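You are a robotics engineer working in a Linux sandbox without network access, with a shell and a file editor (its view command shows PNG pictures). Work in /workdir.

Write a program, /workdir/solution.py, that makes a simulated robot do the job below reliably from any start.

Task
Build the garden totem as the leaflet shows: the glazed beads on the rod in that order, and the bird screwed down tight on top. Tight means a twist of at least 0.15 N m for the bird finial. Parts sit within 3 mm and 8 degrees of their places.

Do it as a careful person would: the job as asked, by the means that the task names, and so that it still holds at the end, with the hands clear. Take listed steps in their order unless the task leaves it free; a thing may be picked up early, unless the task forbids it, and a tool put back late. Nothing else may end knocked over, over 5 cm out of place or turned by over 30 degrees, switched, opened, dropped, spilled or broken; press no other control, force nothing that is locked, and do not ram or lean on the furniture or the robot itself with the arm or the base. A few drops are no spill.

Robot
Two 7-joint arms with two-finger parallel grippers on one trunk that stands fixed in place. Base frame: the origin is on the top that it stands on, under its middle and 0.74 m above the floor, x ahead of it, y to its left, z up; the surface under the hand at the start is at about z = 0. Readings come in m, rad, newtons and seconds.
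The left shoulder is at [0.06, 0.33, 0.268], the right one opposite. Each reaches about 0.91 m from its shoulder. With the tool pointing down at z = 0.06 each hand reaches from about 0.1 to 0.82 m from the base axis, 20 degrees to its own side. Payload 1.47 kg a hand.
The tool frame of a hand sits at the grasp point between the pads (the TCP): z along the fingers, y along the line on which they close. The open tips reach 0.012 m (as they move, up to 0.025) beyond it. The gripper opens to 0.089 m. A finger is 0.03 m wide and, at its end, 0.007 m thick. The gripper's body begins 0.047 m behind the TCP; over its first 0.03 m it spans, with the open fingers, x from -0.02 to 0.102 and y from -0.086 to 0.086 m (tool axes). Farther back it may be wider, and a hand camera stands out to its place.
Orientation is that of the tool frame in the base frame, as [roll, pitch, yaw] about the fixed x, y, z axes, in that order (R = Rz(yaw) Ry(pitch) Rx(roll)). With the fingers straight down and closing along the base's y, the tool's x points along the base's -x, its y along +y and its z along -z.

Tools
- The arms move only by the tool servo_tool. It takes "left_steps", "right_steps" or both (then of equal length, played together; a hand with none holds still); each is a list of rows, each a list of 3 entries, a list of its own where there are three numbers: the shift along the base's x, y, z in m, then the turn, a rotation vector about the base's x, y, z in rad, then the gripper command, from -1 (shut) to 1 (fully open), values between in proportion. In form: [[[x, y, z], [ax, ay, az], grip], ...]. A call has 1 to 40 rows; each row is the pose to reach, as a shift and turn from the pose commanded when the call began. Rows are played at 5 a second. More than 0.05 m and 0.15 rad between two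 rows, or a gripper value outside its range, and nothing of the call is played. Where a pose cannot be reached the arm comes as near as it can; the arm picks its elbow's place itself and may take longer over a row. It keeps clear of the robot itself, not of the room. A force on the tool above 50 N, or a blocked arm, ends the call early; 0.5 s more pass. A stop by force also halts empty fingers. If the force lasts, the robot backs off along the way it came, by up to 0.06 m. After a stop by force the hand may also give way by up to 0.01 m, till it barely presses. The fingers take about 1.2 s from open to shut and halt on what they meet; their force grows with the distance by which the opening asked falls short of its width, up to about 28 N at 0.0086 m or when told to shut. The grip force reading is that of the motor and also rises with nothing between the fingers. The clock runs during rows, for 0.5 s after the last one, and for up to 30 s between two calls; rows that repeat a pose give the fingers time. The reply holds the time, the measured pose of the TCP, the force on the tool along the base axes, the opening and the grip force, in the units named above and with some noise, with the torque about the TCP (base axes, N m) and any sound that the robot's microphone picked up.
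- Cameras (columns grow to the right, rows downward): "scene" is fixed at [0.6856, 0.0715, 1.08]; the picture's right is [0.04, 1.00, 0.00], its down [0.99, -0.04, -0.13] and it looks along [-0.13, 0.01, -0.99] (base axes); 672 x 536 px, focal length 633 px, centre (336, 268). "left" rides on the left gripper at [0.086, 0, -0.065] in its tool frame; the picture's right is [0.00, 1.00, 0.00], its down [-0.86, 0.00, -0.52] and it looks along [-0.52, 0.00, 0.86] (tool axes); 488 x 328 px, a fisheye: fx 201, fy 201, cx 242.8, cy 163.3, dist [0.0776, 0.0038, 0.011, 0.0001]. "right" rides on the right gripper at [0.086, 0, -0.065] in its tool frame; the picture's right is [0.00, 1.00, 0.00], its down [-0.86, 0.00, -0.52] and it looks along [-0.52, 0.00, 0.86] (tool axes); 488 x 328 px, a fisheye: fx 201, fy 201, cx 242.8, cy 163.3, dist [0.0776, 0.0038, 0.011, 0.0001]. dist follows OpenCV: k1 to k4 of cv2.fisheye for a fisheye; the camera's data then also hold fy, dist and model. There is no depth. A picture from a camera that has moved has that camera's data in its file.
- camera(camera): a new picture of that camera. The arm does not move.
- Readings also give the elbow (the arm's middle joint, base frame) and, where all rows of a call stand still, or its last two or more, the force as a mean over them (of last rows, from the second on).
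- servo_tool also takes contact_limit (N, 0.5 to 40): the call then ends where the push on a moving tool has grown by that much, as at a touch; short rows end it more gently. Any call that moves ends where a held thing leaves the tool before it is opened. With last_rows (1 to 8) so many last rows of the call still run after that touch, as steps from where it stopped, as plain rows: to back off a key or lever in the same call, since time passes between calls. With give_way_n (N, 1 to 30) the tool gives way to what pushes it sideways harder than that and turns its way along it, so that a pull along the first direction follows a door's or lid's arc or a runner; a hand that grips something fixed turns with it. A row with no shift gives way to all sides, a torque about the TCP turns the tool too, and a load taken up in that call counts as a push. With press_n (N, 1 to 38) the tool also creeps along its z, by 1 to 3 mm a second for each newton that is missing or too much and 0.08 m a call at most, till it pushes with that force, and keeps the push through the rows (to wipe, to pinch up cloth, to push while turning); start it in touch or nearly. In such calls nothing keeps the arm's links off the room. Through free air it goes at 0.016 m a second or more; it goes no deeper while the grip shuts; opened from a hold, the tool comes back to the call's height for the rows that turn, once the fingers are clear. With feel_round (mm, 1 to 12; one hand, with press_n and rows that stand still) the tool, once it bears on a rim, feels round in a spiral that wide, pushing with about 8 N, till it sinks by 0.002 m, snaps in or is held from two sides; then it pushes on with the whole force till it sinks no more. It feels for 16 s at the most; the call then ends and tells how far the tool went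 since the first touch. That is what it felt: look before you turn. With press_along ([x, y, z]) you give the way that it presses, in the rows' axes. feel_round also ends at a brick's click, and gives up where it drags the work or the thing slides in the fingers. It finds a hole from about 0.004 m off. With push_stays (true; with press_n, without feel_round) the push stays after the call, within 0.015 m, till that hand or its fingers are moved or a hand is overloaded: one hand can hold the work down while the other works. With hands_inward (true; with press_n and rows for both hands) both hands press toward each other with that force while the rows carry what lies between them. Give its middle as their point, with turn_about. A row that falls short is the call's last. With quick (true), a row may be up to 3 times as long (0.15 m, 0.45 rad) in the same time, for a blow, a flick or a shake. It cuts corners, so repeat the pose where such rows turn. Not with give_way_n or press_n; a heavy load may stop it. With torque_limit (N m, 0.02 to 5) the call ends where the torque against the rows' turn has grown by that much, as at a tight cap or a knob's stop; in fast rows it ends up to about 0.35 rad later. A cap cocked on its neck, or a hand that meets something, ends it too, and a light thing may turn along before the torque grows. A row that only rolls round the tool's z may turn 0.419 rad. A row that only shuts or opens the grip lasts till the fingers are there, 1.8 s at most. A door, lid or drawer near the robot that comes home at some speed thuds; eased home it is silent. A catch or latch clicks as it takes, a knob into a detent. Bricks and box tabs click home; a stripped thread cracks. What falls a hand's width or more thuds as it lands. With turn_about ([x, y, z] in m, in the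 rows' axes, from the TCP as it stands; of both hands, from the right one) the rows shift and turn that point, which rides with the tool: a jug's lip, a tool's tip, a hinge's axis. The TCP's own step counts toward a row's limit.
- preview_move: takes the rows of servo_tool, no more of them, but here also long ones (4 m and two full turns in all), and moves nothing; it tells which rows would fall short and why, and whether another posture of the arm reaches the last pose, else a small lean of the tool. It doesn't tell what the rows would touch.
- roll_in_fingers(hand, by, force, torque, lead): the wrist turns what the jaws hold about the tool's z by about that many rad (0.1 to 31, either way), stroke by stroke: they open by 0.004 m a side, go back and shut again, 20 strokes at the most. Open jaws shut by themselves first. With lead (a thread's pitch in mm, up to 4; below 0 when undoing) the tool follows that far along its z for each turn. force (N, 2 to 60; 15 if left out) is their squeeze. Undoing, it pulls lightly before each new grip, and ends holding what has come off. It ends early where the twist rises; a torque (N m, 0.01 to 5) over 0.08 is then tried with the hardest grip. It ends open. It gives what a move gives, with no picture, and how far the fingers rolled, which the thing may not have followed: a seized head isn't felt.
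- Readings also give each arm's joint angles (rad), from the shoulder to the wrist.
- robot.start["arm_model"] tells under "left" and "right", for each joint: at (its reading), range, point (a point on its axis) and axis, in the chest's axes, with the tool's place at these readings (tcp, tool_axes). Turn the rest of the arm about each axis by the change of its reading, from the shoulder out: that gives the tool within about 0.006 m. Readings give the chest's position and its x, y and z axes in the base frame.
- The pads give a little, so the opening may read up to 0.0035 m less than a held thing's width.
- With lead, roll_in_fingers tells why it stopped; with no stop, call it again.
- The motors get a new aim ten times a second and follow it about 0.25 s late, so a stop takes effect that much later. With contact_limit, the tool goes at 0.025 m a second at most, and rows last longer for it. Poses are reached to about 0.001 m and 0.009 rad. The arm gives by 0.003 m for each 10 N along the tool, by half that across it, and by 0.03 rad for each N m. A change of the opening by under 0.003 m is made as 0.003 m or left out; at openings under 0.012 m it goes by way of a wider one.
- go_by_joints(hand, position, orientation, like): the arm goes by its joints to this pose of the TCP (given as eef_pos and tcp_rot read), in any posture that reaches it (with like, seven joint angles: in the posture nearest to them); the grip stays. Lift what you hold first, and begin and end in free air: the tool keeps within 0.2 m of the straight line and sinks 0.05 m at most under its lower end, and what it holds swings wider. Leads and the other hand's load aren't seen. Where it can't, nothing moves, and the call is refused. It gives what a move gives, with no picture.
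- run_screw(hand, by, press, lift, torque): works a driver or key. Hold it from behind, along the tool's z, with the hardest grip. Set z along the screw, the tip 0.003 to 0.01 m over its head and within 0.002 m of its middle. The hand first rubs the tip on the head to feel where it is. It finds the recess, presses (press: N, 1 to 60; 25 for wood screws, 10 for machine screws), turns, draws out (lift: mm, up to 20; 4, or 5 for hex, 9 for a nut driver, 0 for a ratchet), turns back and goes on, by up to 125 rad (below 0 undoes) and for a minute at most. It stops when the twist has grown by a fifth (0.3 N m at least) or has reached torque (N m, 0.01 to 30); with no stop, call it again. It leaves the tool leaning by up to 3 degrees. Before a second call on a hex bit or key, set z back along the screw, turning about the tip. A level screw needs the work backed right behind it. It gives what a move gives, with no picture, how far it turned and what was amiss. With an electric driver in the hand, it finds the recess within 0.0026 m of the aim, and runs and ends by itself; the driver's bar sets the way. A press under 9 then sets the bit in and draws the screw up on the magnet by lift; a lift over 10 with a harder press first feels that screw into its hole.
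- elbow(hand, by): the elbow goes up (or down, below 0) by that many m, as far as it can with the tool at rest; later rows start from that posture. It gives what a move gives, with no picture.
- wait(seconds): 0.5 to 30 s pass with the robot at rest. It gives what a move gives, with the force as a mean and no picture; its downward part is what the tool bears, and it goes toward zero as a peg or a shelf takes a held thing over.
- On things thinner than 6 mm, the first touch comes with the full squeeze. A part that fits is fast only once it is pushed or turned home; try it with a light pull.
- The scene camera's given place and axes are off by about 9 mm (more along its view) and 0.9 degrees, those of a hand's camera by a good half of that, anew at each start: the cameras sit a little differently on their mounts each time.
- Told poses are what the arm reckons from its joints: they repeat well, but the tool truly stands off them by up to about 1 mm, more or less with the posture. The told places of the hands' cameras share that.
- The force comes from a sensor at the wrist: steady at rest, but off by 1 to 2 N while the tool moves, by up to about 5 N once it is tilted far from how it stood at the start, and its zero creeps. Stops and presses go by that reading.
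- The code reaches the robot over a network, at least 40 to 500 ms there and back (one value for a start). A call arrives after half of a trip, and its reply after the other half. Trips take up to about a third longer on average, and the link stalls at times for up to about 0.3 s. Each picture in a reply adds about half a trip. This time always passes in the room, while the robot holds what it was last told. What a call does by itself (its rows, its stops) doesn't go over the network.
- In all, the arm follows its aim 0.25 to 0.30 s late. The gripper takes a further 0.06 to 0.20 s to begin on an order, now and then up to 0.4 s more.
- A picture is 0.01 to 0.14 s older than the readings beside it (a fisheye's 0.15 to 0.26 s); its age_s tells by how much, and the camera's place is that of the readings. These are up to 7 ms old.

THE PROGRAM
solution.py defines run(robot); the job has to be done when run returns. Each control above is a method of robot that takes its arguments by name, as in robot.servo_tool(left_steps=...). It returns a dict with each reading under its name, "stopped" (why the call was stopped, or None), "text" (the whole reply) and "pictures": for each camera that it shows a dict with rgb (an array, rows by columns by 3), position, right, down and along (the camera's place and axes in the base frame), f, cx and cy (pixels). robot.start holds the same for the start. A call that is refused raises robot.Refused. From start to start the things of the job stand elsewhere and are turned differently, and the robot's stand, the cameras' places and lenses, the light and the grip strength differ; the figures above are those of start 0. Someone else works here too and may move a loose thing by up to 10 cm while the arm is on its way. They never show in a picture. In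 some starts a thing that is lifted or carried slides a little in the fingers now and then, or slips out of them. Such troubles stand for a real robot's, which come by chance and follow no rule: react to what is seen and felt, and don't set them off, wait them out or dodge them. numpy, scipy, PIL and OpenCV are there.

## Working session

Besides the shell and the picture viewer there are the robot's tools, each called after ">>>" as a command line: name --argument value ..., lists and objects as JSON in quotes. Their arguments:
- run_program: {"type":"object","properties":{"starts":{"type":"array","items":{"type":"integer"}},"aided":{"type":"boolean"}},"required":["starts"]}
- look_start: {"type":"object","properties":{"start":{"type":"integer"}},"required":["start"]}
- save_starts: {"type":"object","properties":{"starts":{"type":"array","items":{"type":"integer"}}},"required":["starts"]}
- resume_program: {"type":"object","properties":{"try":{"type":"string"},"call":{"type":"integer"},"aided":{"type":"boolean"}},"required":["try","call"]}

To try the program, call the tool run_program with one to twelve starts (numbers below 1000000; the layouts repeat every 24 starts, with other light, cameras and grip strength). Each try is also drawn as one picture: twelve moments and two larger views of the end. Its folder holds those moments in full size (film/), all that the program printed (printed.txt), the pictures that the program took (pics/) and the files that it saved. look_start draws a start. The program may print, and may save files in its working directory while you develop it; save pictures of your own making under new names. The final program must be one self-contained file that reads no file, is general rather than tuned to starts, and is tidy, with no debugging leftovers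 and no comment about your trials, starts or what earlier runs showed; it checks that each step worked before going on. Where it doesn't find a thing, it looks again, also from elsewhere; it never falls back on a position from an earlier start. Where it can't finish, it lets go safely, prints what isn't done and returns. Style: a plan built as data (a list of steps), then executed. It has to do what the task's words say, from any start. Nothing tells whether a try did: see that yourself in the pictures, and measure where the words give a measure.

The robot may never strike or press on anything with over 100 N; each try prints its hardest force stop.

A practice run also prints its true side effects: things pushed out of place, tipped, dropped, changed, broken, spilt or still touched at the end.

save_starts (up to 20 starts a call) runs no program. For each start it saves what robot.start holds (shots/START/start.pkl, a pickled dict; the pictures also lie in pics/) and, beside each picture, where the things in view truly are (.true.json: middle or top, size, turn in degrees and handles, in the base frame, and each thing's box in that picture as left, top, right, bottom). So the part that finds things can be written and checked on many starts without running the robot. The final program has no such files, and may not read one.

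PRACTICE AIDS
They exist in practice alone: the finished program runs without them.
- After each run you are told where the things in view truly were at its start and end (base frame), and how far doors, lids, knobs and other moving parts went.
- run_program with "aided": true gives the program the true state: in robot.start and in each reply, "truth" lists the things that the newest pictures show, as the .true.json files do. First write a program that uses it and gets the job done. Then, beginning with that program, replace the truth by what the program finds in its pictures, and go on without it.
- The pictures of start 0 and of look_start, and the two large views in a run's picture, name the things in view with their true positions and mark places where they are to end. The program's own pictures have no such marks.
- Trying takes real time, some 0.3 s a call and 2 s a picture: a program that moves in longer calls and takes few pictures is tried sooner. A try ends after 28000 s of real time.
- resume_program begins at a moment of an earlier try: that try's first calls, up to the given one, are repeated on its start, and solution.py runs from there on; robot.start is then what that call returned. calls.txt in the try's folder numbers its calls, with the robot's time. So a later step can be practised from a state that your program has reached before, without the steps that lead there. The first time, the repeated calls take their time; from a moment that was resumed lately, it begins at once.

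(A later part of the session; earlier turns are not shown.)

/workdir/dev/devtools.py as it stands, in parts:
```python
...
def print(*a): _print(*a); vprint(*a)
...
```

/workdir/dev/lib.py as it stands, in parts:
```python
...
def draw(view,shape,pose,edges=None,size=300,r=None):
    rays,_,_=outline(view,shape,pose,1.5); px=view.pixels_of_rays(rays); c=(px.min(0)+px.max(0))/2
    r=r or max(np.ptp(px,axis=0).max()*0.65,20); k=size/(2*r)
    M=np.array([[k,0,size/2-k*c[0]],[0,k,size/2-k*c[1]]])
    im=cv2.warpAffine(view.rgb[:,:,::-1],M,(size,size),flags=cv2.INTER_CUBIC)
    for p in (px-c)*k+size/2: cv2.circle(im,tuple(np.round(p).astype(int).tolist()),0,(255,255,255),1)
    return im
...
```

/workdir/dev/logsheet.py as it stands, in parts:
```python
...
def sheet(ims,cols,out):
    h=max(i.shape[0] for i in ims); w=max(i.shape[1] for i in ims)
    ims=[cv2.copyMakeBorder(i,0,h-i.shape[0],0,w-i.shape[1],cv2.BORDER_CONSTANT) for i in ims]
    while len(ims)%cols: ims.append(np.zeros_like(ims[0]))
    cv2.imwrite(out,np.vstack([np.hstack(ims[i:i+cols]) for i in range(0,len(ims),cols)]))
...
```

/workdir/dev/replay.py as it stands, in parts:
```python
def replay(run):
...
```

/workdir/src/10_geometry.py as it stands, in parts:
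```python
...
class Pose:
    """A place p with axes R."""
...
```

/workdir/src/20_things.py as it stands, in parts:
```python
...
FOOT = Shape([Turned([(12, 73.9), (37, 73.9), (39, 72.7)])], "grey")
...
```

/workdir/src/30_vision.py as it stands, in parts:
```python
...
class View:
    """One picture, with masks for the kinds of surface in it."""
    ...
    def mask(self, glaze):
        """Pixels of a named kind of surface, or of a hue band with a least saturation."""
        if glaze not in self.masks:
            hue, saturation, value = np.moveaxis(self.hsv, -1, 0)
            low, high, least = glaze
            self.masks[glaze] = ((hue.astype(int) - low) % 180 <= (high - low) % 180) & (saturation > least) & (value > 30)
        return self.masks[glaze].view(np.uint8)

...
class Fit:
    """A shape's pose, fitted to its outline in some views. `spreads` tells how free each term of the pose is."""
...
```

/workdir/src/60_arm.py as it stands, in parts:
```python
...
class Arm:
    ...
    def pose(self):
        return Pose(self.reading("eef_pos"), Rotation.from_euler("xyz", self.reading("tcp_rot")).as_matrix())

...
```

```bash
cd /workdir && sed -n '168,222p' runs/019_start96/log.txt | cut -c1-250
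```

```text
## slid ball take ball call 132 [-0.1  0.1  0.6] tilt 11
>> set_on_rod ball t=234 call 132
   [133] go_by l t=238.7 p=[0.4799, 0.1126, 0.2878] F=[0.8, -0.6, -0.9] T=[0.09, 0.07, -0.09] gap=0.0488 g=23.4 [ 2.12 -1.1  -1.78  1.87  0.47  1.38 -1.89] dq=0.05 
## slid ball set_on_rod ball call 133 [-0.2 -0.1  0.5] tilt 173
   [134] servo l t=239.7 p=[0.4796, 0.1126, 0.2881] F=[0.9, -0.6, -1.0] T=[0.07, 0.08, -0.1] gap=0.0488 g=24.2   
   [135] pic 27 left set_on_rod ball
## foot False left q 0.38 err [0.2 1.2 0. ] kept [ 1.4 -1.8  0. ]
   [136] go_by l t=241.7 p=[0.3414, -0.0012, 0.2599] F=[-0.1, -0.2, -0.6] T=[0.02, 0.01, 0.0] gap=0.0488 g=23.9 [ 2.18 -0.4  -1.13  2.09 -0.45  1.25 -1.52] dq=0.05 
## slid ball set_on_rod ball call 136 [-0.1 -0.3  0.6] tilt -4
   [137] servo l t=242.7 p=[0.3417, -0.001, 0.2602] F=[0.3, 0.1, -0.7] T=[-0.02, 0.05, 0.01] gap=0.0488 g=24.2   
   [138] pic 28 left set_on_rod ball
## foot True left q 0.52 err [-0.3  0.7  0. ] kept [-0.4  1.3  0. ]
   [139] go_by l t=244.8 p=[0.478, 0.1165, 0.2875] F=[0.9, -0.8, -1.0] T=[0.06, 0.09, -0.12] gap=0.0488 g=25.1 [ 2.11 -1.11 -1.78  1.87  0.47  1.38 -1.9 ] dq=0.05 
## slid ball set_on_rod ball call 139 [-0.9 -0.4  1.3] tilt 173
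   [140] servo l t=245.8 p=[0.4777, 0.1161, 0.2876] F=[1.0, -0.6, -1.1] T=[0.06, 0.1, -0.1] gap=0.0488 g=23.9   
   [141] pic 29 left set_on_rod ball
## foot True left q 0.42 err [0.3 0.9 0. ] kept [-0.1  1.1  0. ]
   [142] servo l t=249.8 p=[0.4367, 0.0602, 0.2624] F=[1.3, -0.5, -1.1] T=[0.06, 0.08, -0.14] gap=0.0488 g=24.1   
   [143] servo l t=253.3 p=[0.4368, 0.0599, 0.2519] F=[1.0, -0.2, 0.2] T=[0.04, 0.07, -0.06] gap=0.0488 g=23.8   stopped in row 15 (left hand): the force on the tool changed by as much as was asked; the commanded pose now lies on the row's line, as f
   [144] servo l t=254.6 p=[0.4434, 0.0558, 0.2546] F=[1.3, -0.4, -1.1] T=[0.07, 0.09, -0.14] gap=0.0488 g=24.5   
## slid ball set_on_rod ball call 144 [ 1.3 -0.6  0.4] tilt 173
   [145] servo l t=257.1 p=[0.4446, 0.0561, 0.2489] F=[1.5, -0.4, -0.9] T=[0.05, 0.08, -0.05] gap=0.0488 g=24.4   stopped in row 10 (left hand): the force on the tool changed by as much as was asked; the commanded pose now lies on the row's line, as 
   [146] servo l t=258.5 p=[0.4405, 0.0537, 0.2549] F=[1.1, -0.6, -1.2] T=[0.05, 0.11, -0.12] gap=0.0488 g=24.5   
   [147] servo l t=259.6 p=[0.4425, 0.0538, 0.255] F=[1.2, -0.5, -1.1] T=[0.06, 0.09, -0.13] gap=0.0488 g=24.0   
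   [148] servo l t=261.9 p=[0.4425, 0.0538, 0.251] F=[1.2, -0.8, 0.2] T=[0.05, 0.08, -0.13] gap=0.0488 g=24.6   stopped in row 9 (left hand): the force on the tool changed by as much as was asked; the commanded pose now lies on the row's line, as far
   [149] servo l t=263.3 p=[0.4449, 0.0583, 0.2544] F=[1.1, -0.5, -1.0] T=[0.08, 0.08, -0.12] gap=0.0488 g=24.2   
   [150] servo l t=265.8 p=[0.4451, 0.0578, 0.2495] F=[1.7, -1.6, -0.6] T=[0.04, 0.07, -0.09] gap=0.0488 g=23.8   stopped in row 10 (left hand): the force on the tool changed by as much as was asked; the commanded pose now lies on the row's line, as 
   [151] servo l t=267.3 p=[0.4456, 0.057, 0.2487] F=[1.8, -1.8, -0.5] T=[0.03, 0.07, -0.08] gap=0.0488 g=23.7   stopped in row 5 (left hand): the force on the tool changed by as much as was asked; the commanded pose now lies on the row's line, as fa
   [152] servo l t=269.6 p=[0.4458, 0.0566, 0.2444] F=[0.9, -0.8, -1.0] T=[0.08, 0.08, -0.11] gap=0.0488 g=24.4   
## entered ball calls 20 off [2.2 0.4]
>> lower ball t=270 call 152
   [153] servo l t=271.5 p=[0.4449, 0.0558, 0.2275] F=[1.3, -1.1, -3.0] T=[0.02, -0.09, -0.14] gap=0.0488 g=24.3   stopped in row 7 (left hand): the force on the tool changed by as much as was asked; the commanded pose now lies on the row's line, as 
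   [154] servo l t=272.8 p=[0.4449, 0.0557, 0.2275] F=[1.2, -0.8, -0.9] T=[0.05, 0.05, -0.15] gap=0.0488 g=24.3   stopped in row 3 (left hand): the force on the tool changed by as much as was asked; the commanded pose now lies on the row's line, as f
   [155] servo l t=274.0 p=[0.4446, 0.0555, 0.2264] F=[1.0, -0.4, -1.0] T=[0.07, 0.08, -0.1] gap=0.0488 g=24.2   stopped in row 4 (left hand): the force on the tool changed by as much as was asked; the commanded pose now lies on the row's line, as fa
   [156] servo l t=275.3 p=[0.4443, 0.0554, 0.2222] F=[0.6, -1.4, -5.8] T=[0.05, -0.19, -0.12] gap=0.0488 g=24.7   stopped in row 4 (left hand): the force on the tool changed by as much as was asked; the commanded pose now lies on the row's line, as 
   [157] servo l t=276.6 p=[0.4444, 0.0554, 0.2225] F=[0.7, -0.1, -0.8] T=[0.07, 0.08, -0.13] gap=0.0488 g=24.4   stopped in row 4 (left hand): the force on the tool changed by as much as was asked; the commanded pose now lies on the row's line, as f
   [158] servo l t=277.8 p=[0.4442, 0.0553, 0.2198] F=[0.7, -0.3, -7.6] T=[-0.02, -0.27, -0.15] gap=0.0488 g=23.5   stopped in row 3 (left hand): the force on the tool changed by as much as was asked; the commanded pose now lies on the row's line, as
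   [159] servo l t=279.2 p=[0.4441, 0.0551, 0.2217] F=[1.4, -0.4, -1.0] T=[0.04, 0.09, -0.07] gap=0.0488 g=24.8   stopped in row 4 (left hand): the force on the tool changed by as much as was asked; the commanded pose now lies on the row's line, as f
   [160] servo l t=280.4 p=[0.4438, 0.0555, 0.2163] F=[1.9, -1.4, -8.3] T=[-0.04, -0.3, -0.12] gap=0.0488 g=23.8   stopped in row 4 (left hand): the force on the tool changed by as much as was asked; the commanded pose now lies on the row's line, as 
   [161] servo l t=281.7 p=[0.4437, 0.0546, 0.2215] F=[0.7, 1.3, 2.1] T=[0.02, -0.05, -0.13] gap=0.0488 g=24.0   stopped in row 4 (left hand): the force on the tool changed by as much as was asked; the commanded pose now lies on the row's line, as fa
   [162] servo l t=283.1 p=[0.4435, 0.0556, 0.2126] F=[1.7, -1.6, -9.8] T=[-0.01, -0.28, -0.11] gap=0.0488 g=24.5   stopped in row 4 (left hand): the force on the tool changed by as much as was asked; the commanded pose now lies on the row's line, as
   [163] servo l t=284.2 p=[0.4437, 0.0553, 0.2156] F=[1.3, -0.2, -4.3] T=[-0.04, -0.15, -0.17] gap=0.0488 g=24.2   stopped in row 3 (left hand): the force on the tool changed by as much as was asked; the commanded pose now lies on the row's line, as
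   [164] servo l t=285.5 p=[0.4436, 0.0552, 0.2158] F=[1.0, 0.0, -3.1] T=[0.0, -0.1, -0.16] gap=0.0488 g=24.6   stopped in row 4 (left hand): the force on the tool changed by as much as was asked; the commanded pose now lies on the row's line, as far
   [165] servo l t=286.8 p=[0.4437, 0.0552, 0.2123] F=[1.7, -2.2, -10.5] T=[0.01, -0.31, -0.13] gap=0.0488 g=24.4   stopped in row 3 (left hand): the force on the tool changed by as much as was asked; the commanded pose now lies on the row's line, as
   [166] servo l t=288.0 p=[0.4436, 0.0549, 0.2151] F=[1.1, 1.9, -1.4] T=[-0.02, -0.09, -0.12] gap=0.0488 g=24.3   stopped in row 3 (left hand): the force on the tool changed by as much as was asked; the commanded pose now lies on the row's line, as 
Trouble in the step 'put the ball bead on the rod': the ball sticks on the rod
   [167] servo l t=289.7 p=[0.4436, 0.0549, 0.2151] F=[1.3, 2.1, -0.9] T=[0.0, -0.08, -0.09] gap=0.0488 g=24.0   
   [168] servo l t=295.5 p=[0.4771, 0.1147, 0.2878] F=[0.9, -0.8, -1.2] T=[0.05, 0.09, -0.11] gap=0.0488 g=23.7   
>> put_down ball t=296 call 168
Trouble in the step 'put the ball bead on the rod': the left arm finds no clear way
   [169] servo l t=297.7 p=[0.477, 0.1146, 0.2878] F=[1.0, -0.9, -1.2] T=[0.05, 0.09, -0.13] gap=0.0488 g=24.5   
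>> put_down ball t=298 call 169
Trouble in the step 'put the ball bead on the rod': the left arm finds no clear way
   [170] servo l t=299.8 p=[0.477, 0.1146, 0.2878] F=[0.8, -0.8, -1.2] T=[0.04, 0.1, -0.1] gap=0.0488 g=23.9   
>> put_down ball t=300 call 170
```

```bash
cd /workdir && grep -n 'pic ' runs/019_start103/log.txt | awk '$0 ~ /set_on_rod barrel/' | head; grep 'pic ' runs/019_start96/log.txt | tail -4; cat dev/logsheet.py
```

```text
324:   [248] pic 45 right set_on_rod barrel
329:   [251] pic 46 right set_on_rod barrel
334:   [254] pic 47 right set_on_rod barrel
341:   [258] pic 48 right set_on_rod barrel
346:   [261] pic 49 right set_on_rod barrel
351:   [264] pic 50 right set_on_rod barrel
358:   [268] pic 51 right set_on_rod barrel
363:   [271] pic 52 right set_on_rod barrel
368:   [274] pic 53 right set_on_rod barrel
   [129] pic 26 left take ball
   [135] pic 27 left set_on_rod ball
   [138] pic 28 left set_on_rod ball
   [141] pic 29 left set_on_rod ball
import pickle,sys,cv2,numpy as np
def sheet(ims,cols,out):
    h=max(i.shape[0] for i in ims); w=max(i.shape[1] for i in ims)
    ims=[cv2.copyMakeBorder(i,0,h-i.shape[0],0,w-i.shape[1],cv2.BORDER_CONSTANT) for i in ims]
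    while len(ims)%cols: ims.append(np.zeros_like(ims[0]))
    cv2.imwrite(out,np.vstack([np.hstack(ims[i:i+cols]) for i in range(0,len(ims),cols)]))
if __name__=='__main__':
    log=pickle.load(open(sys.argv[1]+'/log.pkl','rb'))[0]
    idx=eval(sys.argv[2]); k=float(sys.argv[3]); cols=int(sys.argv[4])
    ims=[]
    for i in idx:
        im=cv2.resize(log[i][2]['rgb'][:,:,::-1],None,fx=k,fy=k,interpolation=cv2.INTER_CUBIC)
        cv2.putText(im,f'{i} {log[i][0]}',(5,20),0,0.6,(0,255,255),2); ims.append(im)
    sheet(ims,cols,'view/log.png')
```

```bash
cd /workdir && python3 dev/logsheet.py runs/019_start103 "[45,46,47]" 1 3 && cp view/log.png view/a.png && python3 dev/logsheet.py runs/019_start96 "[27,28,29]" 1 3 && python3 -c "
import cv2,numpy as np
cv2.imwrite('view/log.png',np.vstack([cv2.imread('view/a.png'),cv2.imread('view/log.png')]))"
```

```text
(no output)
```

View /workdir/view/log.png

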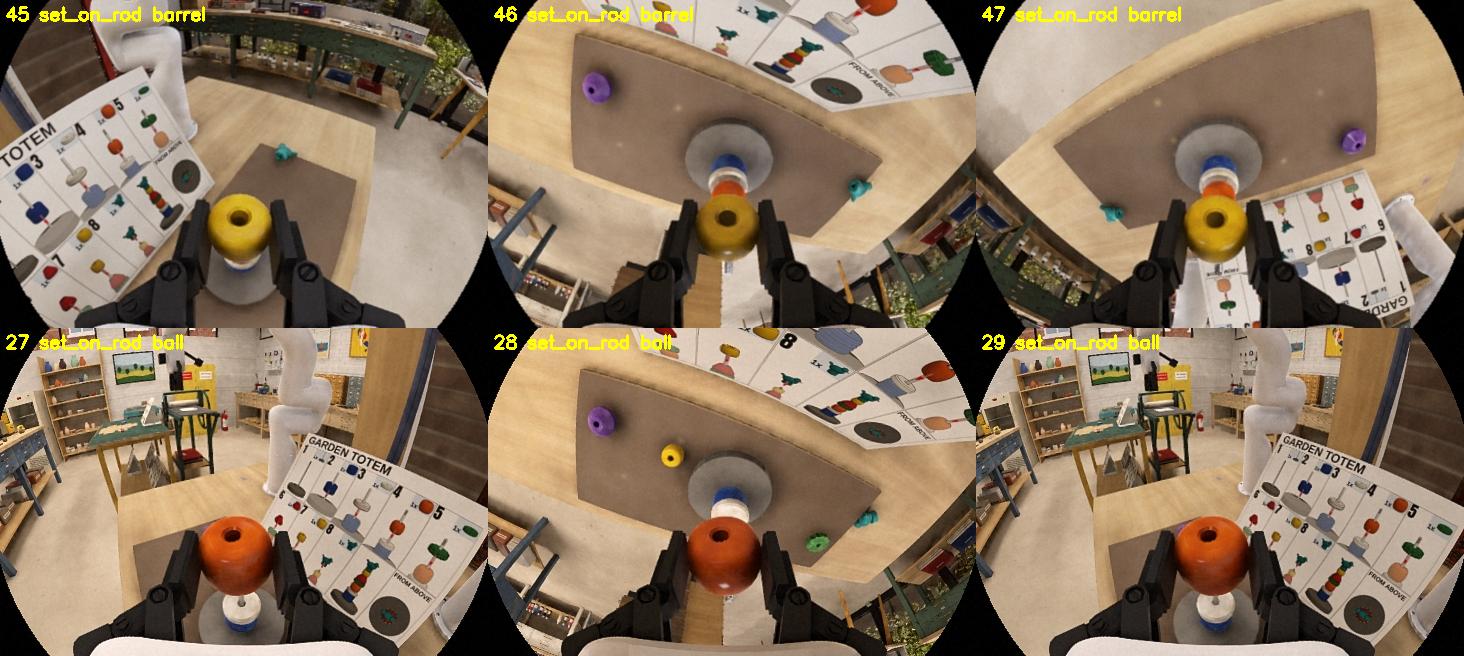

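```bash
cd /workdir && cat dev/t_foot.py dev/replay.py dev/lib.py; cat dev/t_job.py dev/fake.py
```

```text
import sys; exec(open('dev/lib.py').read()); exec(open('dev/fake.py').read()); exec(open('dev/replay.py').read())
log,room,cams,cal,sc=replay(sys.argv[1])
print('survey',(room.foot.p[:2]-log[0][4]['foot']['centre'][:2])*1e3)
for i,(tag,c,p,rd,T) in enumerate(log):
    if c=='scene': continue
    v=View(p,cams[c]); tp=np.r_[T['foot']['centre'][:2],0]
    f=Fit(FOOT,Pose(tp),[v],[.004,.004,0,0,0,0],(5,2.5))
    if f.quality<.35: continue
    d=tp-v.pose.p; a=unit(d*[1,1,0]); b=np.cross(UP,a); e=(f.pose.p-tp)*1e3
    print(i,tag,c,'q %.2f'%f.quality,'dist %.2f slant %.0f'%(np.linalg.norm(d),np.degrees(angle_between(d,-UP))),'px',v.pixels(tp+.03*UP).round(),'err',e[:2].round(1),'along %.1f across %.1f'%(e@a,e@b))
def replay(run):
    "room and calibrated cameras from a run's logged pictures"
    log,T,calls,S=pickle.load(open(f'/workdir/runs/{run}/log.pkl','rb'))
    S=dict(S,pictures={e[1]:e[2] for e in log[:3]}); room=Room(); r,A=fake_arms(S,room); sc=Scout(r,room,A); sc.find_bench()
    cams={a.name:a.camera for a in A}; cams['scene']=sc.scene; cal=[]
    for a in A:
        vs=[View(e[2],a.camera) for e in log if e[0]=='cal' and e[1]==a.name]; it=iter(vs); sc.look=lambda *k:next(it); sc.calibrate(a); cal+=vs
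    del sc.look
    return log,room,cams,cal,sc
import glob,pickle,json,os,sys,time
sys.path.insert(0,'/workdir/dev')
exec(''.join(open(f).read() for f in sorted(glob.glob('/workdir/src/*.py'))))
from logsheet import sheet
np.set_printoptions(precision=2,suppress=True,linewidth=170)
TRUE_NAMES={'ribbed drum bead':'drum','disc bead':'disc','ball bead':'ball','fluted bead':'fluted','cone bead':'cone','barrel bead':'barrel','lozenge bead':'lozenge','bird finial':'bird','totem foot':'foot','totem ware board':'board','garden totem leaflet':'leaflet'}
def draw(view,shape,pose,edges=None,size=300,r=None):
    rays,_,_=outline(view,shape,pose,1.5); px=view.pixels_of_rays(rays); c=(px.min(0)+px.max(0))/2
    r=r or max(np.ptp(px,axis=0).max()*0.65,20); k=size/(2*r)
    M=np.array([[k,0,size/2-k*c[0]],[0,k,size/2-k*c[1]]])
    im=cv2.warpAffine(view.rgb[:,:,::-1],M,(size,size),flags=cv2.INTER_CUBIC)
    for p in (px-c)*k+size/2: cv2.circle(im,tuple(np.round(p).astype(int).tolist()),0,(255,255,255),1)
    return im
def cam(mount=None):
    c=Camera(None,''); c.mount=mount or c.mount; return c
def shot(s):
    S=pickle.load(open(f'/workdir/shots/{s}/start.pkl','rb')); T={}
    for c in('left','right','scene'):
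        for t in json.load(open(f'/workdir/shots/{s}/pics/000_{c}.true.json'))['things']: T[TRUE_NAMES[t['name']]]=t
    return S,T
# planner test: the whole job on the kinematic fake, vision replaced by the truth
exec(open('/workdir/dev/lib.py').read()); exec(open('/workdir/dev/fake.py').read())
class V:
    def __init__(s,a): s.pose=a.pose@Pose(EYE)
    def __bool__(s): return True
Arm.view=lambda a:V(a)
def true_pose(n,t,room,sign=1):
    p=np.array(t['centre']); tilt=np.radians(t['tilt']); Z=turn([0,0,np.radians(t['yaw'])])
    if t['tilt']>60: return Pose(p,Z@turn([sign*tilt,0,0]))
    l=room.board.inward(p); k=np.argmax(np.abs(l[:2])-BOARD[:2]); out=room.board.R[:,k]*np.sign(l[k])
    return Pose(p,turn(unit(np.cross(UP,out))*tilt))
class FF:
    def __init__(s,shape,pose,*a,**k): s.pose=pose; s.quality=s.worst=1
Fit=FF
Scout.note_parts=lambda s,v:None
Scout.sight_foot=lambda s,v:True
def locate(s,n):
    vs=[]
    for k in range(2):
        v=s.look_by_any(s.room.loose[n].p,.19,.85,vs)
        if v is None: raise Trouble('no look')
        vs.append(v)
    return s.room.loose[n]
Scout.locate=locate
Scout.on_rod=lambda s,n,v:FF(0,Pose(s.room.seat(n),turn([0,0,rng.uniform(0,6)])))
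def survey(s):
    for a in s.arms:
        if a.pose.p[2]<.3: a.shift((.3-a.pose.p[2])*UP)
    for a in sorted(s.arms,key=lambda a:np.linalg.norm(a.pose.p-s.room.foot.p)): a.park()
    s.room.leaflet_doubt=.01
Job.survey=survey
out=[]
_close=Job.close_on
def close_on(s,arm,name,g):
    ground,others=arm.hand_room(g.tool.p[None],g.tool.R[None],[g.width,g.width+2*SLACK],name)
    f=g.family; out.append('%s:%s%s c%.1f g%.0f o%.0f'%(name[:4],arm.name[0],('%d'%round(np.degrees(f[1])) if name!='bird' and not isinstance(f[0],str) else str(f)[:22] if isinstance(f,tuple) and isinstance(f[0],str) else ''),g.cost,ground[0]*1e3,min(others[0]*1e3,99)))
    _close(s,arm,name,g)
Job.close_on=close_on
_set=Arm.set_gap
def set_gap(a,g):
    _set(a,g)
    if g==0: a.robot.rd[a.name+'_finger_gap']=a.readings[a.name+'_finger_gap']=a.robot.hold[a.name]=a.width if a.width<OPEN else BODY_WIDTH
    else: a.robot.hold.pop(a.name,None)
Arm.set_gap=set_gap
_st=Fake.servo_tool
def st(s,**k):
    r=_st(s,**k); h='left' if 'left_steps' in k else 'right'
    if h in s.hold: r[h+'_finger_gap']=s.rd[h+'_finger_gap']=s.hold[h]
    if 'torque_limit' in k or (k.get('contact_limit')==4): r['stopped']='x'
    return r
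Fake.servo_tool=st
def roll(a,angle,sink=0,**k):
    q=a.q; q[6]+=a.chain.wrist_sense*angle; a.robot.setq(a.name,q); a.readings.update(a.robot.rd); a.robot.rd[a.name+'_ft_torque']=[0,0,1]; return bool(k)
Arm.roll=roll
def set_on_rod(s,arm,depth):
    way=s.face_rod(arm); arm.way_out=[way[1],way[0]]; arm.slide(way[1],way[1].shifted(-(HOVER+depth)*UP)); return arm.reading('contact_force')
Job.set_on_rod=set_on_rod
_pd=Job.put_down
def pd(s,a): n=a.load; _pd(s,a); P=s.room.loose[n]; P.p[2]+=.006; out.append('DOWN tilt%d'%np.degrees(P.tilt))
Job.put_down=pd
_sf=Job.steady_foot
def sf(s,a):
    try: _sf(s,a)
    except OutOfReach: out.append('NOSTEADY'); raise
Job.steady_foot=sf
ATTEMPTS=2
def one(s,sign=1,mess=None,only=None):
    global rng
    rng=np.random.default_rng(s); S,T=shot(s); r=Fake(S); r.hold={}; job=Job(r); room=job.room; room.__dict__.update(true_room(T).__dict__)
    for n in room.loose: room.loose[n]=true_pose(n,T[n],room,sign)
    if mess: mess(room)
    out.clear(); t=time.time()
    for k,step in enumerate(build_plan(job)):
        if only and 0<k<7 and step[2] not in only: room.stack.append(step[2]); del room.loose[step[2]]; continue
        if only and k==7 and 'bird' not in only: break
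        if not carry_out(job,*step): out.append('FAILED '+step[0]); break
    print(s,sign,' | '.join(out),'legs',r.legs,'t %.0f'%(time.time()-t),flush=True)
if __name__=='__main__':
    for s in eval(sys.argv[1]): one(s,int(sys.argv[2]) if len(sys.argv)>2 else 1)
# a kinematic stand-in for the robot: checks planning without the simulator
class Fake:
    class Refused(Exception): pass
    def __init__(s,S):
        s.start=S; s.rd={k:v for k,v in S.items() if k not in('pictures',)}; s.n=0; s.ch={h:Chain(S['arm_model'][h],np.array(S['chest position'])) for h in('left','right')}; s.legs=0
    def setq(s,h,q):
        p,R,_,_=s.ch[h].forward(np.array(q)[None]); s.rd[h+'_joint angles']=list(q); s.rd[h+'_eef_pos']=p[0]; s.rd[h+'_tcp_rot']=roll_pitch_yaw(R[0])
    def go_by_joints(s,hand,position,orientation,like):
        s.setq(hand,like); s.legs+=1; return dict(s.rd,stopped=None)
    def servo_tool(s,**k):
        h='left' if 'left_steps' in k else 'right'; q=np.array(s.rd[h+'_joint angles'])[None]; p,R,_,_=s.ch[h].forward(q)
        assert len(k[h+'_steps'])<=40
        for d,r,g in k[h+'_steps']: q,ok=s.ch[h].follow(q,p+d,turn(r)@R,6)
        s.setq(h,q[0]); s.rd[h+'_finger_gap']=(g+1)/2*OPEN; return dict(s.rd,stopped=None)
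def true_room(T):
    room=Room(); B=flat_pose(*T['board']['centre'][:2],np.radians(T['board']['yaw']))
    room.board=B@flat_pose(0,0,np.pi*(B.inward([0,0,0])[1]>0)); room.foot=Pose(T['foot']['centre'][:2]+[0])
    room.leaflet=flat_pose(*T['leaflet']['centre'][:2],np.radians(T['leaflet']['yaw']+180)) if 'leaflet' in T else flat_pose(.16,.055,-np.pi/2)
    for n in SHAPES:
        if n in T: room.loose[n]=Pose(T[n]['centre'])
    room.back=max(.645,*(.085-room.board.inward([.06,y,0])[1] for y in(.33,-.33)))
    return room
def fake_arms(S,room):
    r=Fake(S); rd=dict(r.rd); A=[Arm(r,h,room,rd) for h in('left','right')]; A[0].other,A[1].other=A[1],A[0]; return r,A
```

```bash
cd /workdir && cat > dev/t1.py <<'E'
import sys; exec(open('dev/lib.py').read()); exec(open('dev/fake.py').read()); exec(open('dev/replay.py').read())
log,room,cams,cal,sc=replay('019_start103')
ims=[]
for i in (46,47):
    tag,c,p,rd,T=log[i]; v=View(p,cams[c]); tp=np.r_[T['foot']['centre'][:2],0]
    f=Fit(FOOT,Pose(tp),[v],[.004,.004,0,0,0,0],(8,4,2.5))
    print(f.quality,(f.pose.p-tp)*1e3, len(f.edges[0].normals), f.edges[0].expected)
    ims+=[draw(v,FOOT,Pose(tp),size=400),draw(v,FOOT,f.pose,size=400)]
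    m=View(p,cams[c]); m.rgb=np.repeat(v.mask('grey')[...,None]*200,3,2); ims.append(draw(m,FOOT,Pose(tp),size=400))
sheet(ims,3,'view/t.png')
E
python3 dev/t1.py
```

```text
0.3626107483535992 [4.81 0.27 0.  ] 88 103
0.5178076735896346 [ 0.59 -1.31  0.  ] 89 104
```

View /workdir/view/t.png

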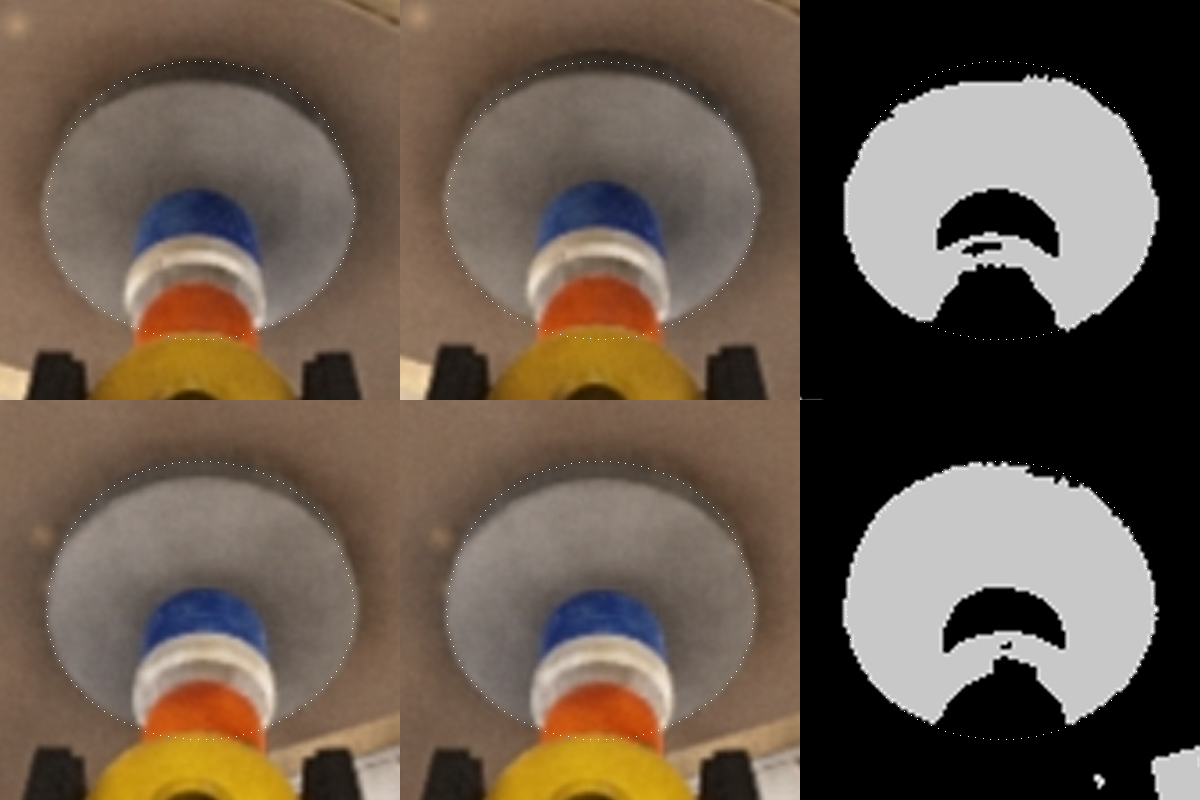

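```bash
cd /workdir && for s in 1 3 104 119; do echo "== $s"; grep -E '^(## (slid|entered|\[)|Trouble)' runs/019_start$s/log.txt | cut -c1-150 | grep -v 'tilt 17[0-9]' | head -40; done; ls runs/019_start3
```

```text
== 1
Trouble in the step 'find the foot and the parts': the right camera's pictures do not agree
## slid drum take drum call 114 [28.   0.2 32.5] tilt -0
## slid drum take drum call 115 [48.9  0.9 57.5] tilt -0
Trouble in the step 'put the drum bead on the rod': the drum has slipped out of the fingers
Trouble in the step 'put the drum bead on the rod': the fingers did not close on the drum as expected
## entered drum calls 7 off [ 0.1 -0.4]
## entered disc calls 12 off [-2.4  3. ]
## entered ball calls 13 off [-2.7  2.8]
## slid fluted take fluted call 253 [-0.8 -0.2  0.5] tilt -6
## [254] go_by_joints REFUSED it found no way there; nothing moved [ 2.06  0.07 -1.01  1.88 -0.42  1.25 -1.43]
## slid fluted set_on_rod fluted call 255 [-0.8 -0.3  0.6] tilt 6
## slid fluted set_on_rod fluted call 258 [-0.9  0.2  0.7] tilt -5
## slid fluted set_on_rod fluted call 264 [-1.3 -0.6  0.8] tilt 6
## entered fluted calls 19 off [0.8 1.7]
## entered cone calls 8 off [-0.1  0. ]
## entered barrel calls 10 off [1.2 2.3]
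## slid bird set_on_rod bird call 372 [-0.6 -0.4  0.4] tilt 5
## entered bird calls 12 off [-2.7 -0.4]
== 3
## slid drum set_on_rod drum call 59 [-0.1 -0.4  2.2] tilt 1
## entered drum calls 8 off [-0.3 -0.3]
## slid drum lower drum call 68 [-1.7  0.6  0.9] tilt 2
## entered disc calls 7 off [-0.2  0.2]
## slid ball take ball call 134 [-2.1 -0.3 -0.2] tilt -9
## slid ball set_on_rod ball call 135 [-1.6  0.7 -0.4] tilt 1
## slid ball set_on_rod ball call 136 [-2.5  0.1 -0. ] tilt 10
## [139] go_by_joints REFUSED it found no way there; nothing moved [-1.14 -0.05  1.62  1.95 -0.    1.17 -1.88]
## slid ball set_on_rod ball call 139 [-2.2  0.2 -0.1] tilt -9
## [143] go_by_joints REFUSED it found no way there; nothing moved [-1.08  0.79  1.26  1.61  0.3   1.42 -1.77]
## slid ball set_on_rod ball call 144 [-1.4  0.4  0. ] tilt 10
## [147] go_by_joints REFUSED it found no way there; nothing moved [-1.14 -0.07  1.6   1.95  0.02  1.17 -1.9 ]
## slid ball set_on_rod ball call 147 [-2.5  0.1  0.2] tilt -10
## [151] go_by_joints REFUSED it found no way there; nothing moved [-1.36  0.57  1.39  1.92  0.53  1.16 -1.8 ]
## slid ball set_on_rod ball call 152 [-2.4  0.6 -0.2] tilt 10
## [155] go_by_joints REFUSED it found no way there; nothing moved [-1.14 -0.07  1.61  1.95  0.02  1.17 -1.9 ]
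## slid ball set_on_rod ball call 155 [-2.   0.4  0.4] tilt -9
Trouble in the step 'put the ball bead on the rod': the foot does not stay where it was seen
## [160] go_by_joints REFUSED it found no way there; nothing moved [-0.1   0.87  0.93  1.67 -0.27  1.94 -2.62]
## slid ball put_down ball call 161 [-2.1  0.5 -0.7] tilt 10
## entered ball calls 7 off [0.9 0.4]
## slid fluted take fluted call 212 [-0.9 -0.3  0.2] tilt -5
## slid fluted set_on_rod fluted call 214 [-1.3  0.4  0.4] tilt 6
## entered fluted calls 8 off [-0.4  0.2]
## slid cone take cone call 243 [ 2.5 -0.1  0.1] tilt -0
## entered cone calls 8 off [ 0.  -0.4]
## slid barrel take barrel call 272 [-2.1  0.4  1.9] tilt -0
## slid barrel set_on_rod barrel call 279 [-1.7 -0.  -0.6] tilt -0
## entered barrel calls 8 off [-0.2 -0.4]
## slid bird hand_over bird call 300 [-1.1 -1.2  1.9] tilt -1
## [314] go_by_joints REFUSED it found no way there; nothing moved [ 0.66  0.41  0.29  1.81 -0.14  0.94 -0.56]
## slid bird put_down bird call 314 [-1.   0.6  2.4] tilt 1
## slid bird set_on_rod bird call 338 [-0.8  0.6  2.2] tilt 1
## slid bird set_on_rod bird call 343 [-1.7  0.2  0.2] tilt 1
## entered bird calls 17 off [-0.9 -0.3]
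== 104
## slid drum take drum call 55 [-0.2 -0.6  3.2] tilt -0
## slid drum set_on_rod drum call 61 [-1.6  0.1  1. ] tilt 1
## entered drum calls 8 off [0. 1.]
## entered disc calls 7 off [0.1 0.5]
## slid ball set_on_rod ball call 123 [1.6 0.4 1.6] tilt -0
## slid ball set_on_rod ball call 128 [ 0.5  0.2 -0.4] tilt 1
## entered ball calls 7 off [0.2 0.1]
## entered fluted calls 14 off [-0.4  2.1]
## entered cone calls 7 off [ 0.6 -0. ]
## entered barrel calls 8 off [-0.  -0.1]
## slid bird put_down bird call 254 [-0.6 -0.2  2.2] tilt 1
## slid bird hand_over bird call 274 [-3.2 -1.2  1.6] tilt -0
## entered bird calls 8 off [-0.5  0.3]
== 119
## entered drum calls 8 off [-0.1 -0.1]
## entered disc calls 8 off [-0.5 -0.5]
## entered ball calls 7 off [-0.3 -0.6]
## entered fluted calls 8 off [-0.3  0. ]
## slid cone take cone call 197 [0.9 0.4 0.5] tilt -5
## slid cone set_on_rod cone call 198 [0.5 0.8 0.4] tilt 4
## entered cone calls 7 off [-0.1 -0.2]
## slid barrel take barrel call 230 [0.2 0.3 0.6] tilt 10
## slid barrel set_on_rod barrel call 231 [ 0.1 -0.1 -0.2] tilt -0
## slid barrel set_on_rod barrel call 235 [ 0.5 -0.5  0. ] tilt 70
## entered barrel calls 14 off [-0.1 -0.2]
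## [282] go_by_joints REFUSED it found no way there; nothing moved [ 1.42 -0.01 -0.79  1.82 -0.01  1.33  1.95]
## slid bird set_on_rod bird call 282 [-0.3  0.4  4.4] tilt -1
## slid bird set_on_rod bird call 288 [-0.5  0.  -0.2] tilt 2
## entered bird calls 15 off [-1.  -0.5]
calls.txt
film
film.png
log.pkl
log.txt
pics
printed.txt
solution.py
```

```bash
cd /workdir && cat > dev/t_moved.py <<'E'
# when did things move, by the truth in the log?
import sys,pickle,numpy as np
np.set_printoptions(precision=1,suppress=True)
log,T,calls,S=pickle.load(open(f'/workdir/runs/{sys.argv[1]}/log.pkl','rb'))
last={}
for i,(tag,c,p,rd,T) in enumerate(log):
    for n in sys.argv[2:]:
        if n in T:
            v=np.r_[np.array(T[n]['centre'])*1e3,T[n]['yaw']]
            if n in last and np.abs(v-last[n]).max()>.5: print(i,tag,n,v-last[n])
            last[n]=v
E
python3 dev/t_moved.py 019_start3 leaflet foot board lozenge; echo; python3 dev/t_moved.py 019_start1 leaflet foot board lozenge
```

```text
18  foot [  0.   0.   0. 360.]
29 set_on_rod ball board [  0.   0.   0. 360.]
29 set_on_rod ball lozenge [  0.   0.   0. 360.]
35 locate ball board [   0.    0.    0. -360.]
38 set_on_rod ball lozenge [   0.    0.    0. -360.]
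65 confirm bird leaflet [ 2. -1.  0.  1.]
65 confirm bird foot [1. 2. 0. 0.]
65 confirm bird board [1. 1. 0. 0.]
65 confirm bird lozenge [1. 1. 0. 0.]

70 confirm bird foot [ 0. -2.  0. -1.]
70 confirm bird board [ 0. -1.  0.  0.]
70 confirm bird lozenge [ 0. -1.  0.  0.]
```

```bash
cd /workdir && awk '/>> set_on_rod bird/{f=1} f' runs/019_start3/log.txt | cut -c1-210 | awk 'NR>22 && NR<62'; echo ...;  tail -32 runs/019_start3/log.txt | cut -c1-210
```

```text
   [355] servo l t=685.6 p=[0.5593, 0.1834, 0.2674] F=[0.2, -1.0, 1.1] T=[0.05, 0.0, 0.0] gap=0.0276 g=28.0   stopped in row 6 (left hand): the force on the tool changed by as much as was asked; the commanded p
>> tighten  t=686 call 355
>> steady_foot  t=686 call 355
   [356] go_by r t=689.0 p=[0.4968, -0.0262, 0.2465] F=[-0.2, 0.3, -0.2] T=[0.0, -0.02, -0.03] gap=0.04 g=0.0 [ 0.08 -0.14  0.44  2.48  2.49  0.6  -2.95] dq=0.01 
   [357] go_by r t=690.8 p=[0.5307, 0.0719, 0.1402] F=[-0.1, 0.4, -0.4] T=[0.02, -0.02, -0.03] gap=0.04 g=0.1 [ 0.79  0.38 -0.23  2.05  1.81  0.68 -2.25] dq=0.01 
   [358] servo r t=692.7 p=[0.5305, 0.0719, 0.1398] F=[-0.1, 0.3, -0.7] T=[0.04, -0.02, -0.01] gap=0.07 g=0.0   
   [359] servo r t=697.5 p=[0.5468, 0.1355, 0.0767] F=[0.0, 0.2, -0.4] T=[0.02, -0.02, -0.01] gap=0.07 g=0.0   
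   [360] servo r t=700.3 p=[0.5476, 0.1354, 0.0629] F=[-0.5, 0.0, 0.2] T=[0.03, 0.01, -0.02] gap=0.0704 g=0.4   stopped in row 10 (right hand): the force on the tool changed by as much as was asked; the command
   [361] servo r t=702.6 p=[0.5491, 0.1358, 0.063] F=[-5.1, -5.8, 15.2] T=[0.08, 0.2, 0.14] gap=0.0684 g=5.5   
   [362] servo l t=704.9 p=[0.5591, 0.1833, 0.2677] F=[-0.2, -0.5, 0.5] T=[0.07, -0.02, 0.01] gap=0.0884 g=0.1   
>> run_down  t=705 call 362
   [363] servo l t=706.3 p=[0.5591, 0.1833, 0.2676] F=[-0.2, -0.5, 0.7] T=[0.06, -0.02, 0.01] gap=0.0884 g=0.1   
   [364] servo l t=709.0 p=[0.5593, 0.1836, 0.2678] F=[-0.2, -0.3, 0.6] T=[0.05, -0.03, 0.01] gap=0.0884 g=0.1   
   [365] servo l t=710.3 p=[0.5592, 0.1837, 0.2661] F=[-0.5, -0.3, 0.7] T=[0.04, -0.07, 0.01] gap=0.0884 g=0.1   
   [366] servo l t=712.7 p=[0.5591, 0.1827, 0.2665] F=[-0.4, -0.1, 3.1] T=[0.04, -0.05, 0.0] gap=0.0276 g=28.0   
   [367] servo l t=715.8 p=[0.5611, 0.1872, 0.2662] F=[3.9, 3.7, 2.8] T=[0.07, 0.01, 0.03] gap=0.0276 g=28.1   
   [368] servo l t=718.5 p=[0.5607, 0.1872, 0.2659] F=[-0.4, -0.5, 0.6] T=[0.06, -0.05, 0.0] gap=0.0888 g=0.0   
   [369] servo l t=721.3 p=[0.5588, 0.1832, 0.2652] F=[-0.2, -0.4, 0.7] T=[0.05, -0.03, 0.01] gap=0.0888 g=0.0   
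   [370] servo l t=722.6 p=[0.5603, 0.1852, 0.2653] F=[-0.4, -0.4, 0.7] T=[0.05, -0.05, 0.0] gap=0.0888 g=0.2   
   [371] servo l t=725.0 p=[0.5604, 0.1849, 0.2658] F=[-0.1, -0.4, 2.9] T=[0.06, -0.05, 0.0] gap=0.0276 g=27.8   
   [372] servo l t=727.8 p=[0.5606, 0.1854, 0.2652] F=[0.4, -0.3, 3.5] T=[0.06, -0.01, 0.02] gap=0.0276 g=27.6   
   [373] servo l t=729.9 p=[0.5606, 0.185, 0.2639] F=[-0.1, -0.3, 0.8] T=[0.04, -0.01, 0.0] gap=0.0884 g=0.0   
   [374] servo l t=732.7 p=[0.5605, 0.1851, 0.264] F=[-0.3, -0.3, 0.7] T=[0.04, -0.05, 0.01] gap=0.0884 g=0.1   
   [375] servo l t=734.0 p=[0.5601, 0.1849, 0.2652] F=[-0.2, -0.1, 0.7] T=[0.0, -0.01, 0.0] gap=0.0884 g=0.2   
   [376] servo l t=736.3 p=[0.5604, 0.1847, 0.2659] F=[-0.6, 0.1, 2.9] T=[0.01, -0.07, 0.0] gap=0.0276 g=27.7   
   [377] servo l t=739.1 p=[0.5608, 0.1854, 0.2654] F=[-0.2, 2.5, 2.9] T=[0.0, -0.29, 0.02] gap=0.0276 g=27.6   
   [378] servo l t=741.4 p=[0.5605, 0.1848, 0.264] F=[-0.1, -0.4, 0.6] T=[0.04, -0.01, 0.0] gap=0.0884 g=0.1   
   [379] servo l t=744.1 p=[0.5605, 0.1851, 0.2644] F=[0.0, -0.2, 0.8] T=[0.02, 0.0, 0.01] gap=0.0884 g=0.0   
   [380] servo l t=745.4 p=[0.5603, 0.1847, 0.2643] F=[-0.3, -0.5, 0.6] T=[0.07, -0.03, 0.01] gap=0.0884 g=0.1   
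   [381] servo l t=747.8 p=[0.5602, 0.1847, 0.2645] F=[0.0, -0.3, 3.0] T=[0.07, -0.01, 0.01] gap=0.0276 g=27.8   
   [382] servo l t=750.5 p=[0.5609, 0.1862, 0.264] F=[1.3, 0.5, 3.6] T=[0.11, 0.22, 0.03] gap=0.0276 g=28.2   
   [383] servo l t=752.8 p=[0.5601, 0.1848, 0.2632] F=[-0.3, -0.3, 0.7] T=[0.04, -0.04, 0.01] gap=0.0888 g=0.1   
   [384] servo l t=755.5 p=[0.5604, 0.1846, 0.2631] F=[-0.2, -0.5, 0.3] T=[0.07, -0.02, 0.01] gap=0.0888 g=0.0   
   [385] servo l t=756.9 p=[0.5605, 0.1858, 0.2633] F=[-0.4, -0.4, 0.7] T=[0.06, -0.05, 0.0] gap=0.0888 g=0.0   
   [386] servo l t=759.2 p=[0.5608, 0.1859, 0.2639] F=[1.7, -0.9, 0.6] T=[0.03, -0.06, 0.01] gap=0.0276 g=27.9   
   [387] servo l t=762.0 p=[0.5608, 0.1856, 0.2632] F=[-0.2, -0.4, 3.2] T=[0.09, -0.02, -0.02] gap=0.0276 g=28.2   
   [388] servo l t=764.3 p=[0.5602, 0.1859, 0.2624] F=[-0.4, -0.2, 0.6] T=[0.02, -0.05, 0.01] gap=0.0888 g=0.1   
   [389] servo l t=767.1 p=[0.5606, 0.1861, 0.2627] F=[-0.3, -0.4, 0.7] T=[0.07, -0.03, 0.01] gap=0.0888 g=0.0   
   [390] servo l t=768.4 p=[0.5613, 0.1858, 0.2633] F=[-0.3, -0.3, 0.7] T=[0.04, -0.04, 0.0] gap=0.0888 g=0.1   
...
   [422] servo l t=842.8 p=[0.5613, 0.1865, 0.2589] F=[1.0, -0.8, 3.1] T=[0.15, 0.25, 0.04] gap=0.0276 g=27.7   
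   [423] servo l t=844.9 p=[0.561, 0.1864, 0.2583] F=[-0.1, -0.5, 0.4] T=[0.07, 0.0, 0.0] gap=0.0884 g=0.1   
   [424] servo l t=847.7 p=[0.561, 0.1864, 0.2582] F=[-0.3, -0.5, 0.5] T=[0.06, -0.03, 0.01] gap=0.0884 g=0.2   
   [425] servo l t=849.0 p=[0.561, 0.1864, 0.2596] F=[-0.1, -0.4, 0.7] T=[0.05, -0.01, 0.01] gap=0.0884 g=0.1   
   [426] servo l t=850.3 p=[0.5621, 0.1861, 0.2587] F=[-0.4, -0.4, 0.7] T=[0.05, -0.04, 0.01] gap=0.0884 g=0.0   
   [427] servo l t=852.9 p=[0.5618, 0.187, 0.258] F=[-2.3, 0.4, 0.7] T=[0.11, 0.02, 0.02] gap=0.0276 g=27.9   
   [428] servo l t=854.1 p=[0.5619, 0.187, 0.2579] F=[-0.3, 0.0, 0.8] T=[0.08, -0.01, -0.13] gap=0.0276 g=27.6   stopped in row 2 (left hand): the torque grew by the amount asked; the commanded pose is now the 
   [429] servo l t=855.4 p=[0.5619, 0.187, 0.2579] F=[0.0, -0.5, 0.7] T=[0.06, -0.02, 0.2] gap=0.0276 g=27.6   
   [430] servo l t=856.8 p=[0.5619, 0.187, 0.2579] F=[0.1, -0.4, 0.6] T=[0.06, -0.01, 0.22] gap=0.0276 g=28.5   
   [431] servo l t=858.1 p=[0.5619, 0.187, 0.2579] F=[-0.1, -0.5, 0.6] T=[0.06, -0.04, 0.26] gap=0.0276 g=27.7   
   [432] servo l t=859.5 p=[0.5619, 0.187, 0.2579] F=[0.2, -0.7, 0.7] T=[0.07, 0.02, 0.32] gap=0.0276 g=27.3   
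   [433] servo l t=861.8 p=[0.5618, 0.1868, 0.2582] F=[-0.2, -0.4, 0.6] T=[0.05, -0.02, 0.0] gap=0.0884 g=0.1   
   [434] servo l t=867.5 p=[0.5592, 0.1833, 0.3423] F=[-0.3, -0.3, 0.7] T=[0.04, -0.03, 0.0] gap=0.0884 g=0.0   
   [435] servo r t=868.9 p=[0.5502, 0.1377, 0.0633] F=[-2.3, -2.5, 14.6] T=[0.15, 0.15, -0.01] gap=0.0676 g=3.8   
   [436] servo r t=874.2 p=[0.5268, 0.0693, 0.1278] F=[-0.6, 0.5, -0.6] T=[0.02, -0.06, -0.09] gap=0.0704 g=0.0   
>> confirm bird t=874 call 436
   [437] go_by r t=876.2 p=[0.3841, -0.0264, 0.2646] F=[-0.9, -0.2, -0.8] T=[0.12, -0.06, -0.1] gap=0.0704 g=0.1 [ 0.02 -0.37  0.35  2.56  1.45  1.04 -2.38] dq=0.03 
   [438] go_by r t=878.4 p=[0.3493, -0.2529, 0.3798] F=[0.0, 0.2, -0.8] T=[-0.04, 0.0, 0.0] gap=0.0704 g=0.1 [-0.59 -0.73  0.52  2.12  0.34  1.68 -1.36] dq=0.01 
   [439] go_by l t=880.2 p=[0.493, 0.1135, 0.3715] F=[0.6, 2.0, -0.6] T=[-0.22, 0.04, -0.09] gap=0.0884 g=0.1 [ 0.17 -0.11  0.52  1.86 -0.54  1.32 -1.61] dq=0.01 
   [440] go_by l t=881.2 p=[0.4974, 0.1213, 0.3324] F=[0.6, 1.8, -0.4] T=[-0.21, 0.07, -0.06] gap=0.0884 g=0.0 [ 0.16 -0.08  0.51  1.92 -0.54  1.26 -1.53] dq=0.03 
   [441] servo l t=882.4 p=[0.4976, 0.121, 0.3321] F=[0.7, 1.7, -0.4] T=[-0.21, 0.07, -0.06] gap=0.0884 g=0.0   
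   [442] pic 65 left confirm bird
## foot True left q 0.59 err [ 0.2 -0.9  0. ] kept [-0.3 -2.1  0. ]
   [443] go_by l t=885.0 p=[0.5247, 0.2516, 0.4088] F=[-0.3, -0.6, 0.3] T=[0.09, -0.03, 0.01] gap=0.0884 g=0.0 [-0.1  -0.01  0.22  1.54  0.09  1.58 -0.43] dq=0.32 
   [444] go_by l t=887.7 p=[0.5951, 0.267, 0.3314] F=[-1.4, -1.5, 0.3] T=[0.2, -0.18, 0.07] gap=0.0884 g=0.1 [-0.15  0.41  0.06  1.26  0.47  1.73  1.1 ] dq=0.01 
   [445] servo l t=888.8 p=[0.5948, 0.267, 0.3315] F=[-1.2, -1.3, 0.5] T=[0.2, -0.16, 0.06] gap=0.0884 g=0.2   
   [446] pic 66 left confirm bird
## foot True left q 0.59 err [ 0.4 -2.3  0. ] kept [-0.  -2.2  0. ]
## on_rod bird 2 ('q 0.81', array([0.4, 0.9, 1.7]), 'true', array([-0. , -2.2, -0.1]))
   [447] go_by l t=891.5 p=[0.2584, 0.6765, 0.3795] F=[0.0, -0.5, 0.5] T=[0.07, 0.02, 0.01] gap=0.0884 g=0.1 [-0.56 -0.28 -0.4   1.87 -0.11  1.53  1.04] dq=0.04 
The totem is built and the bird is tight.
t 891.5 calls 447 pics 67 cpu 31
```

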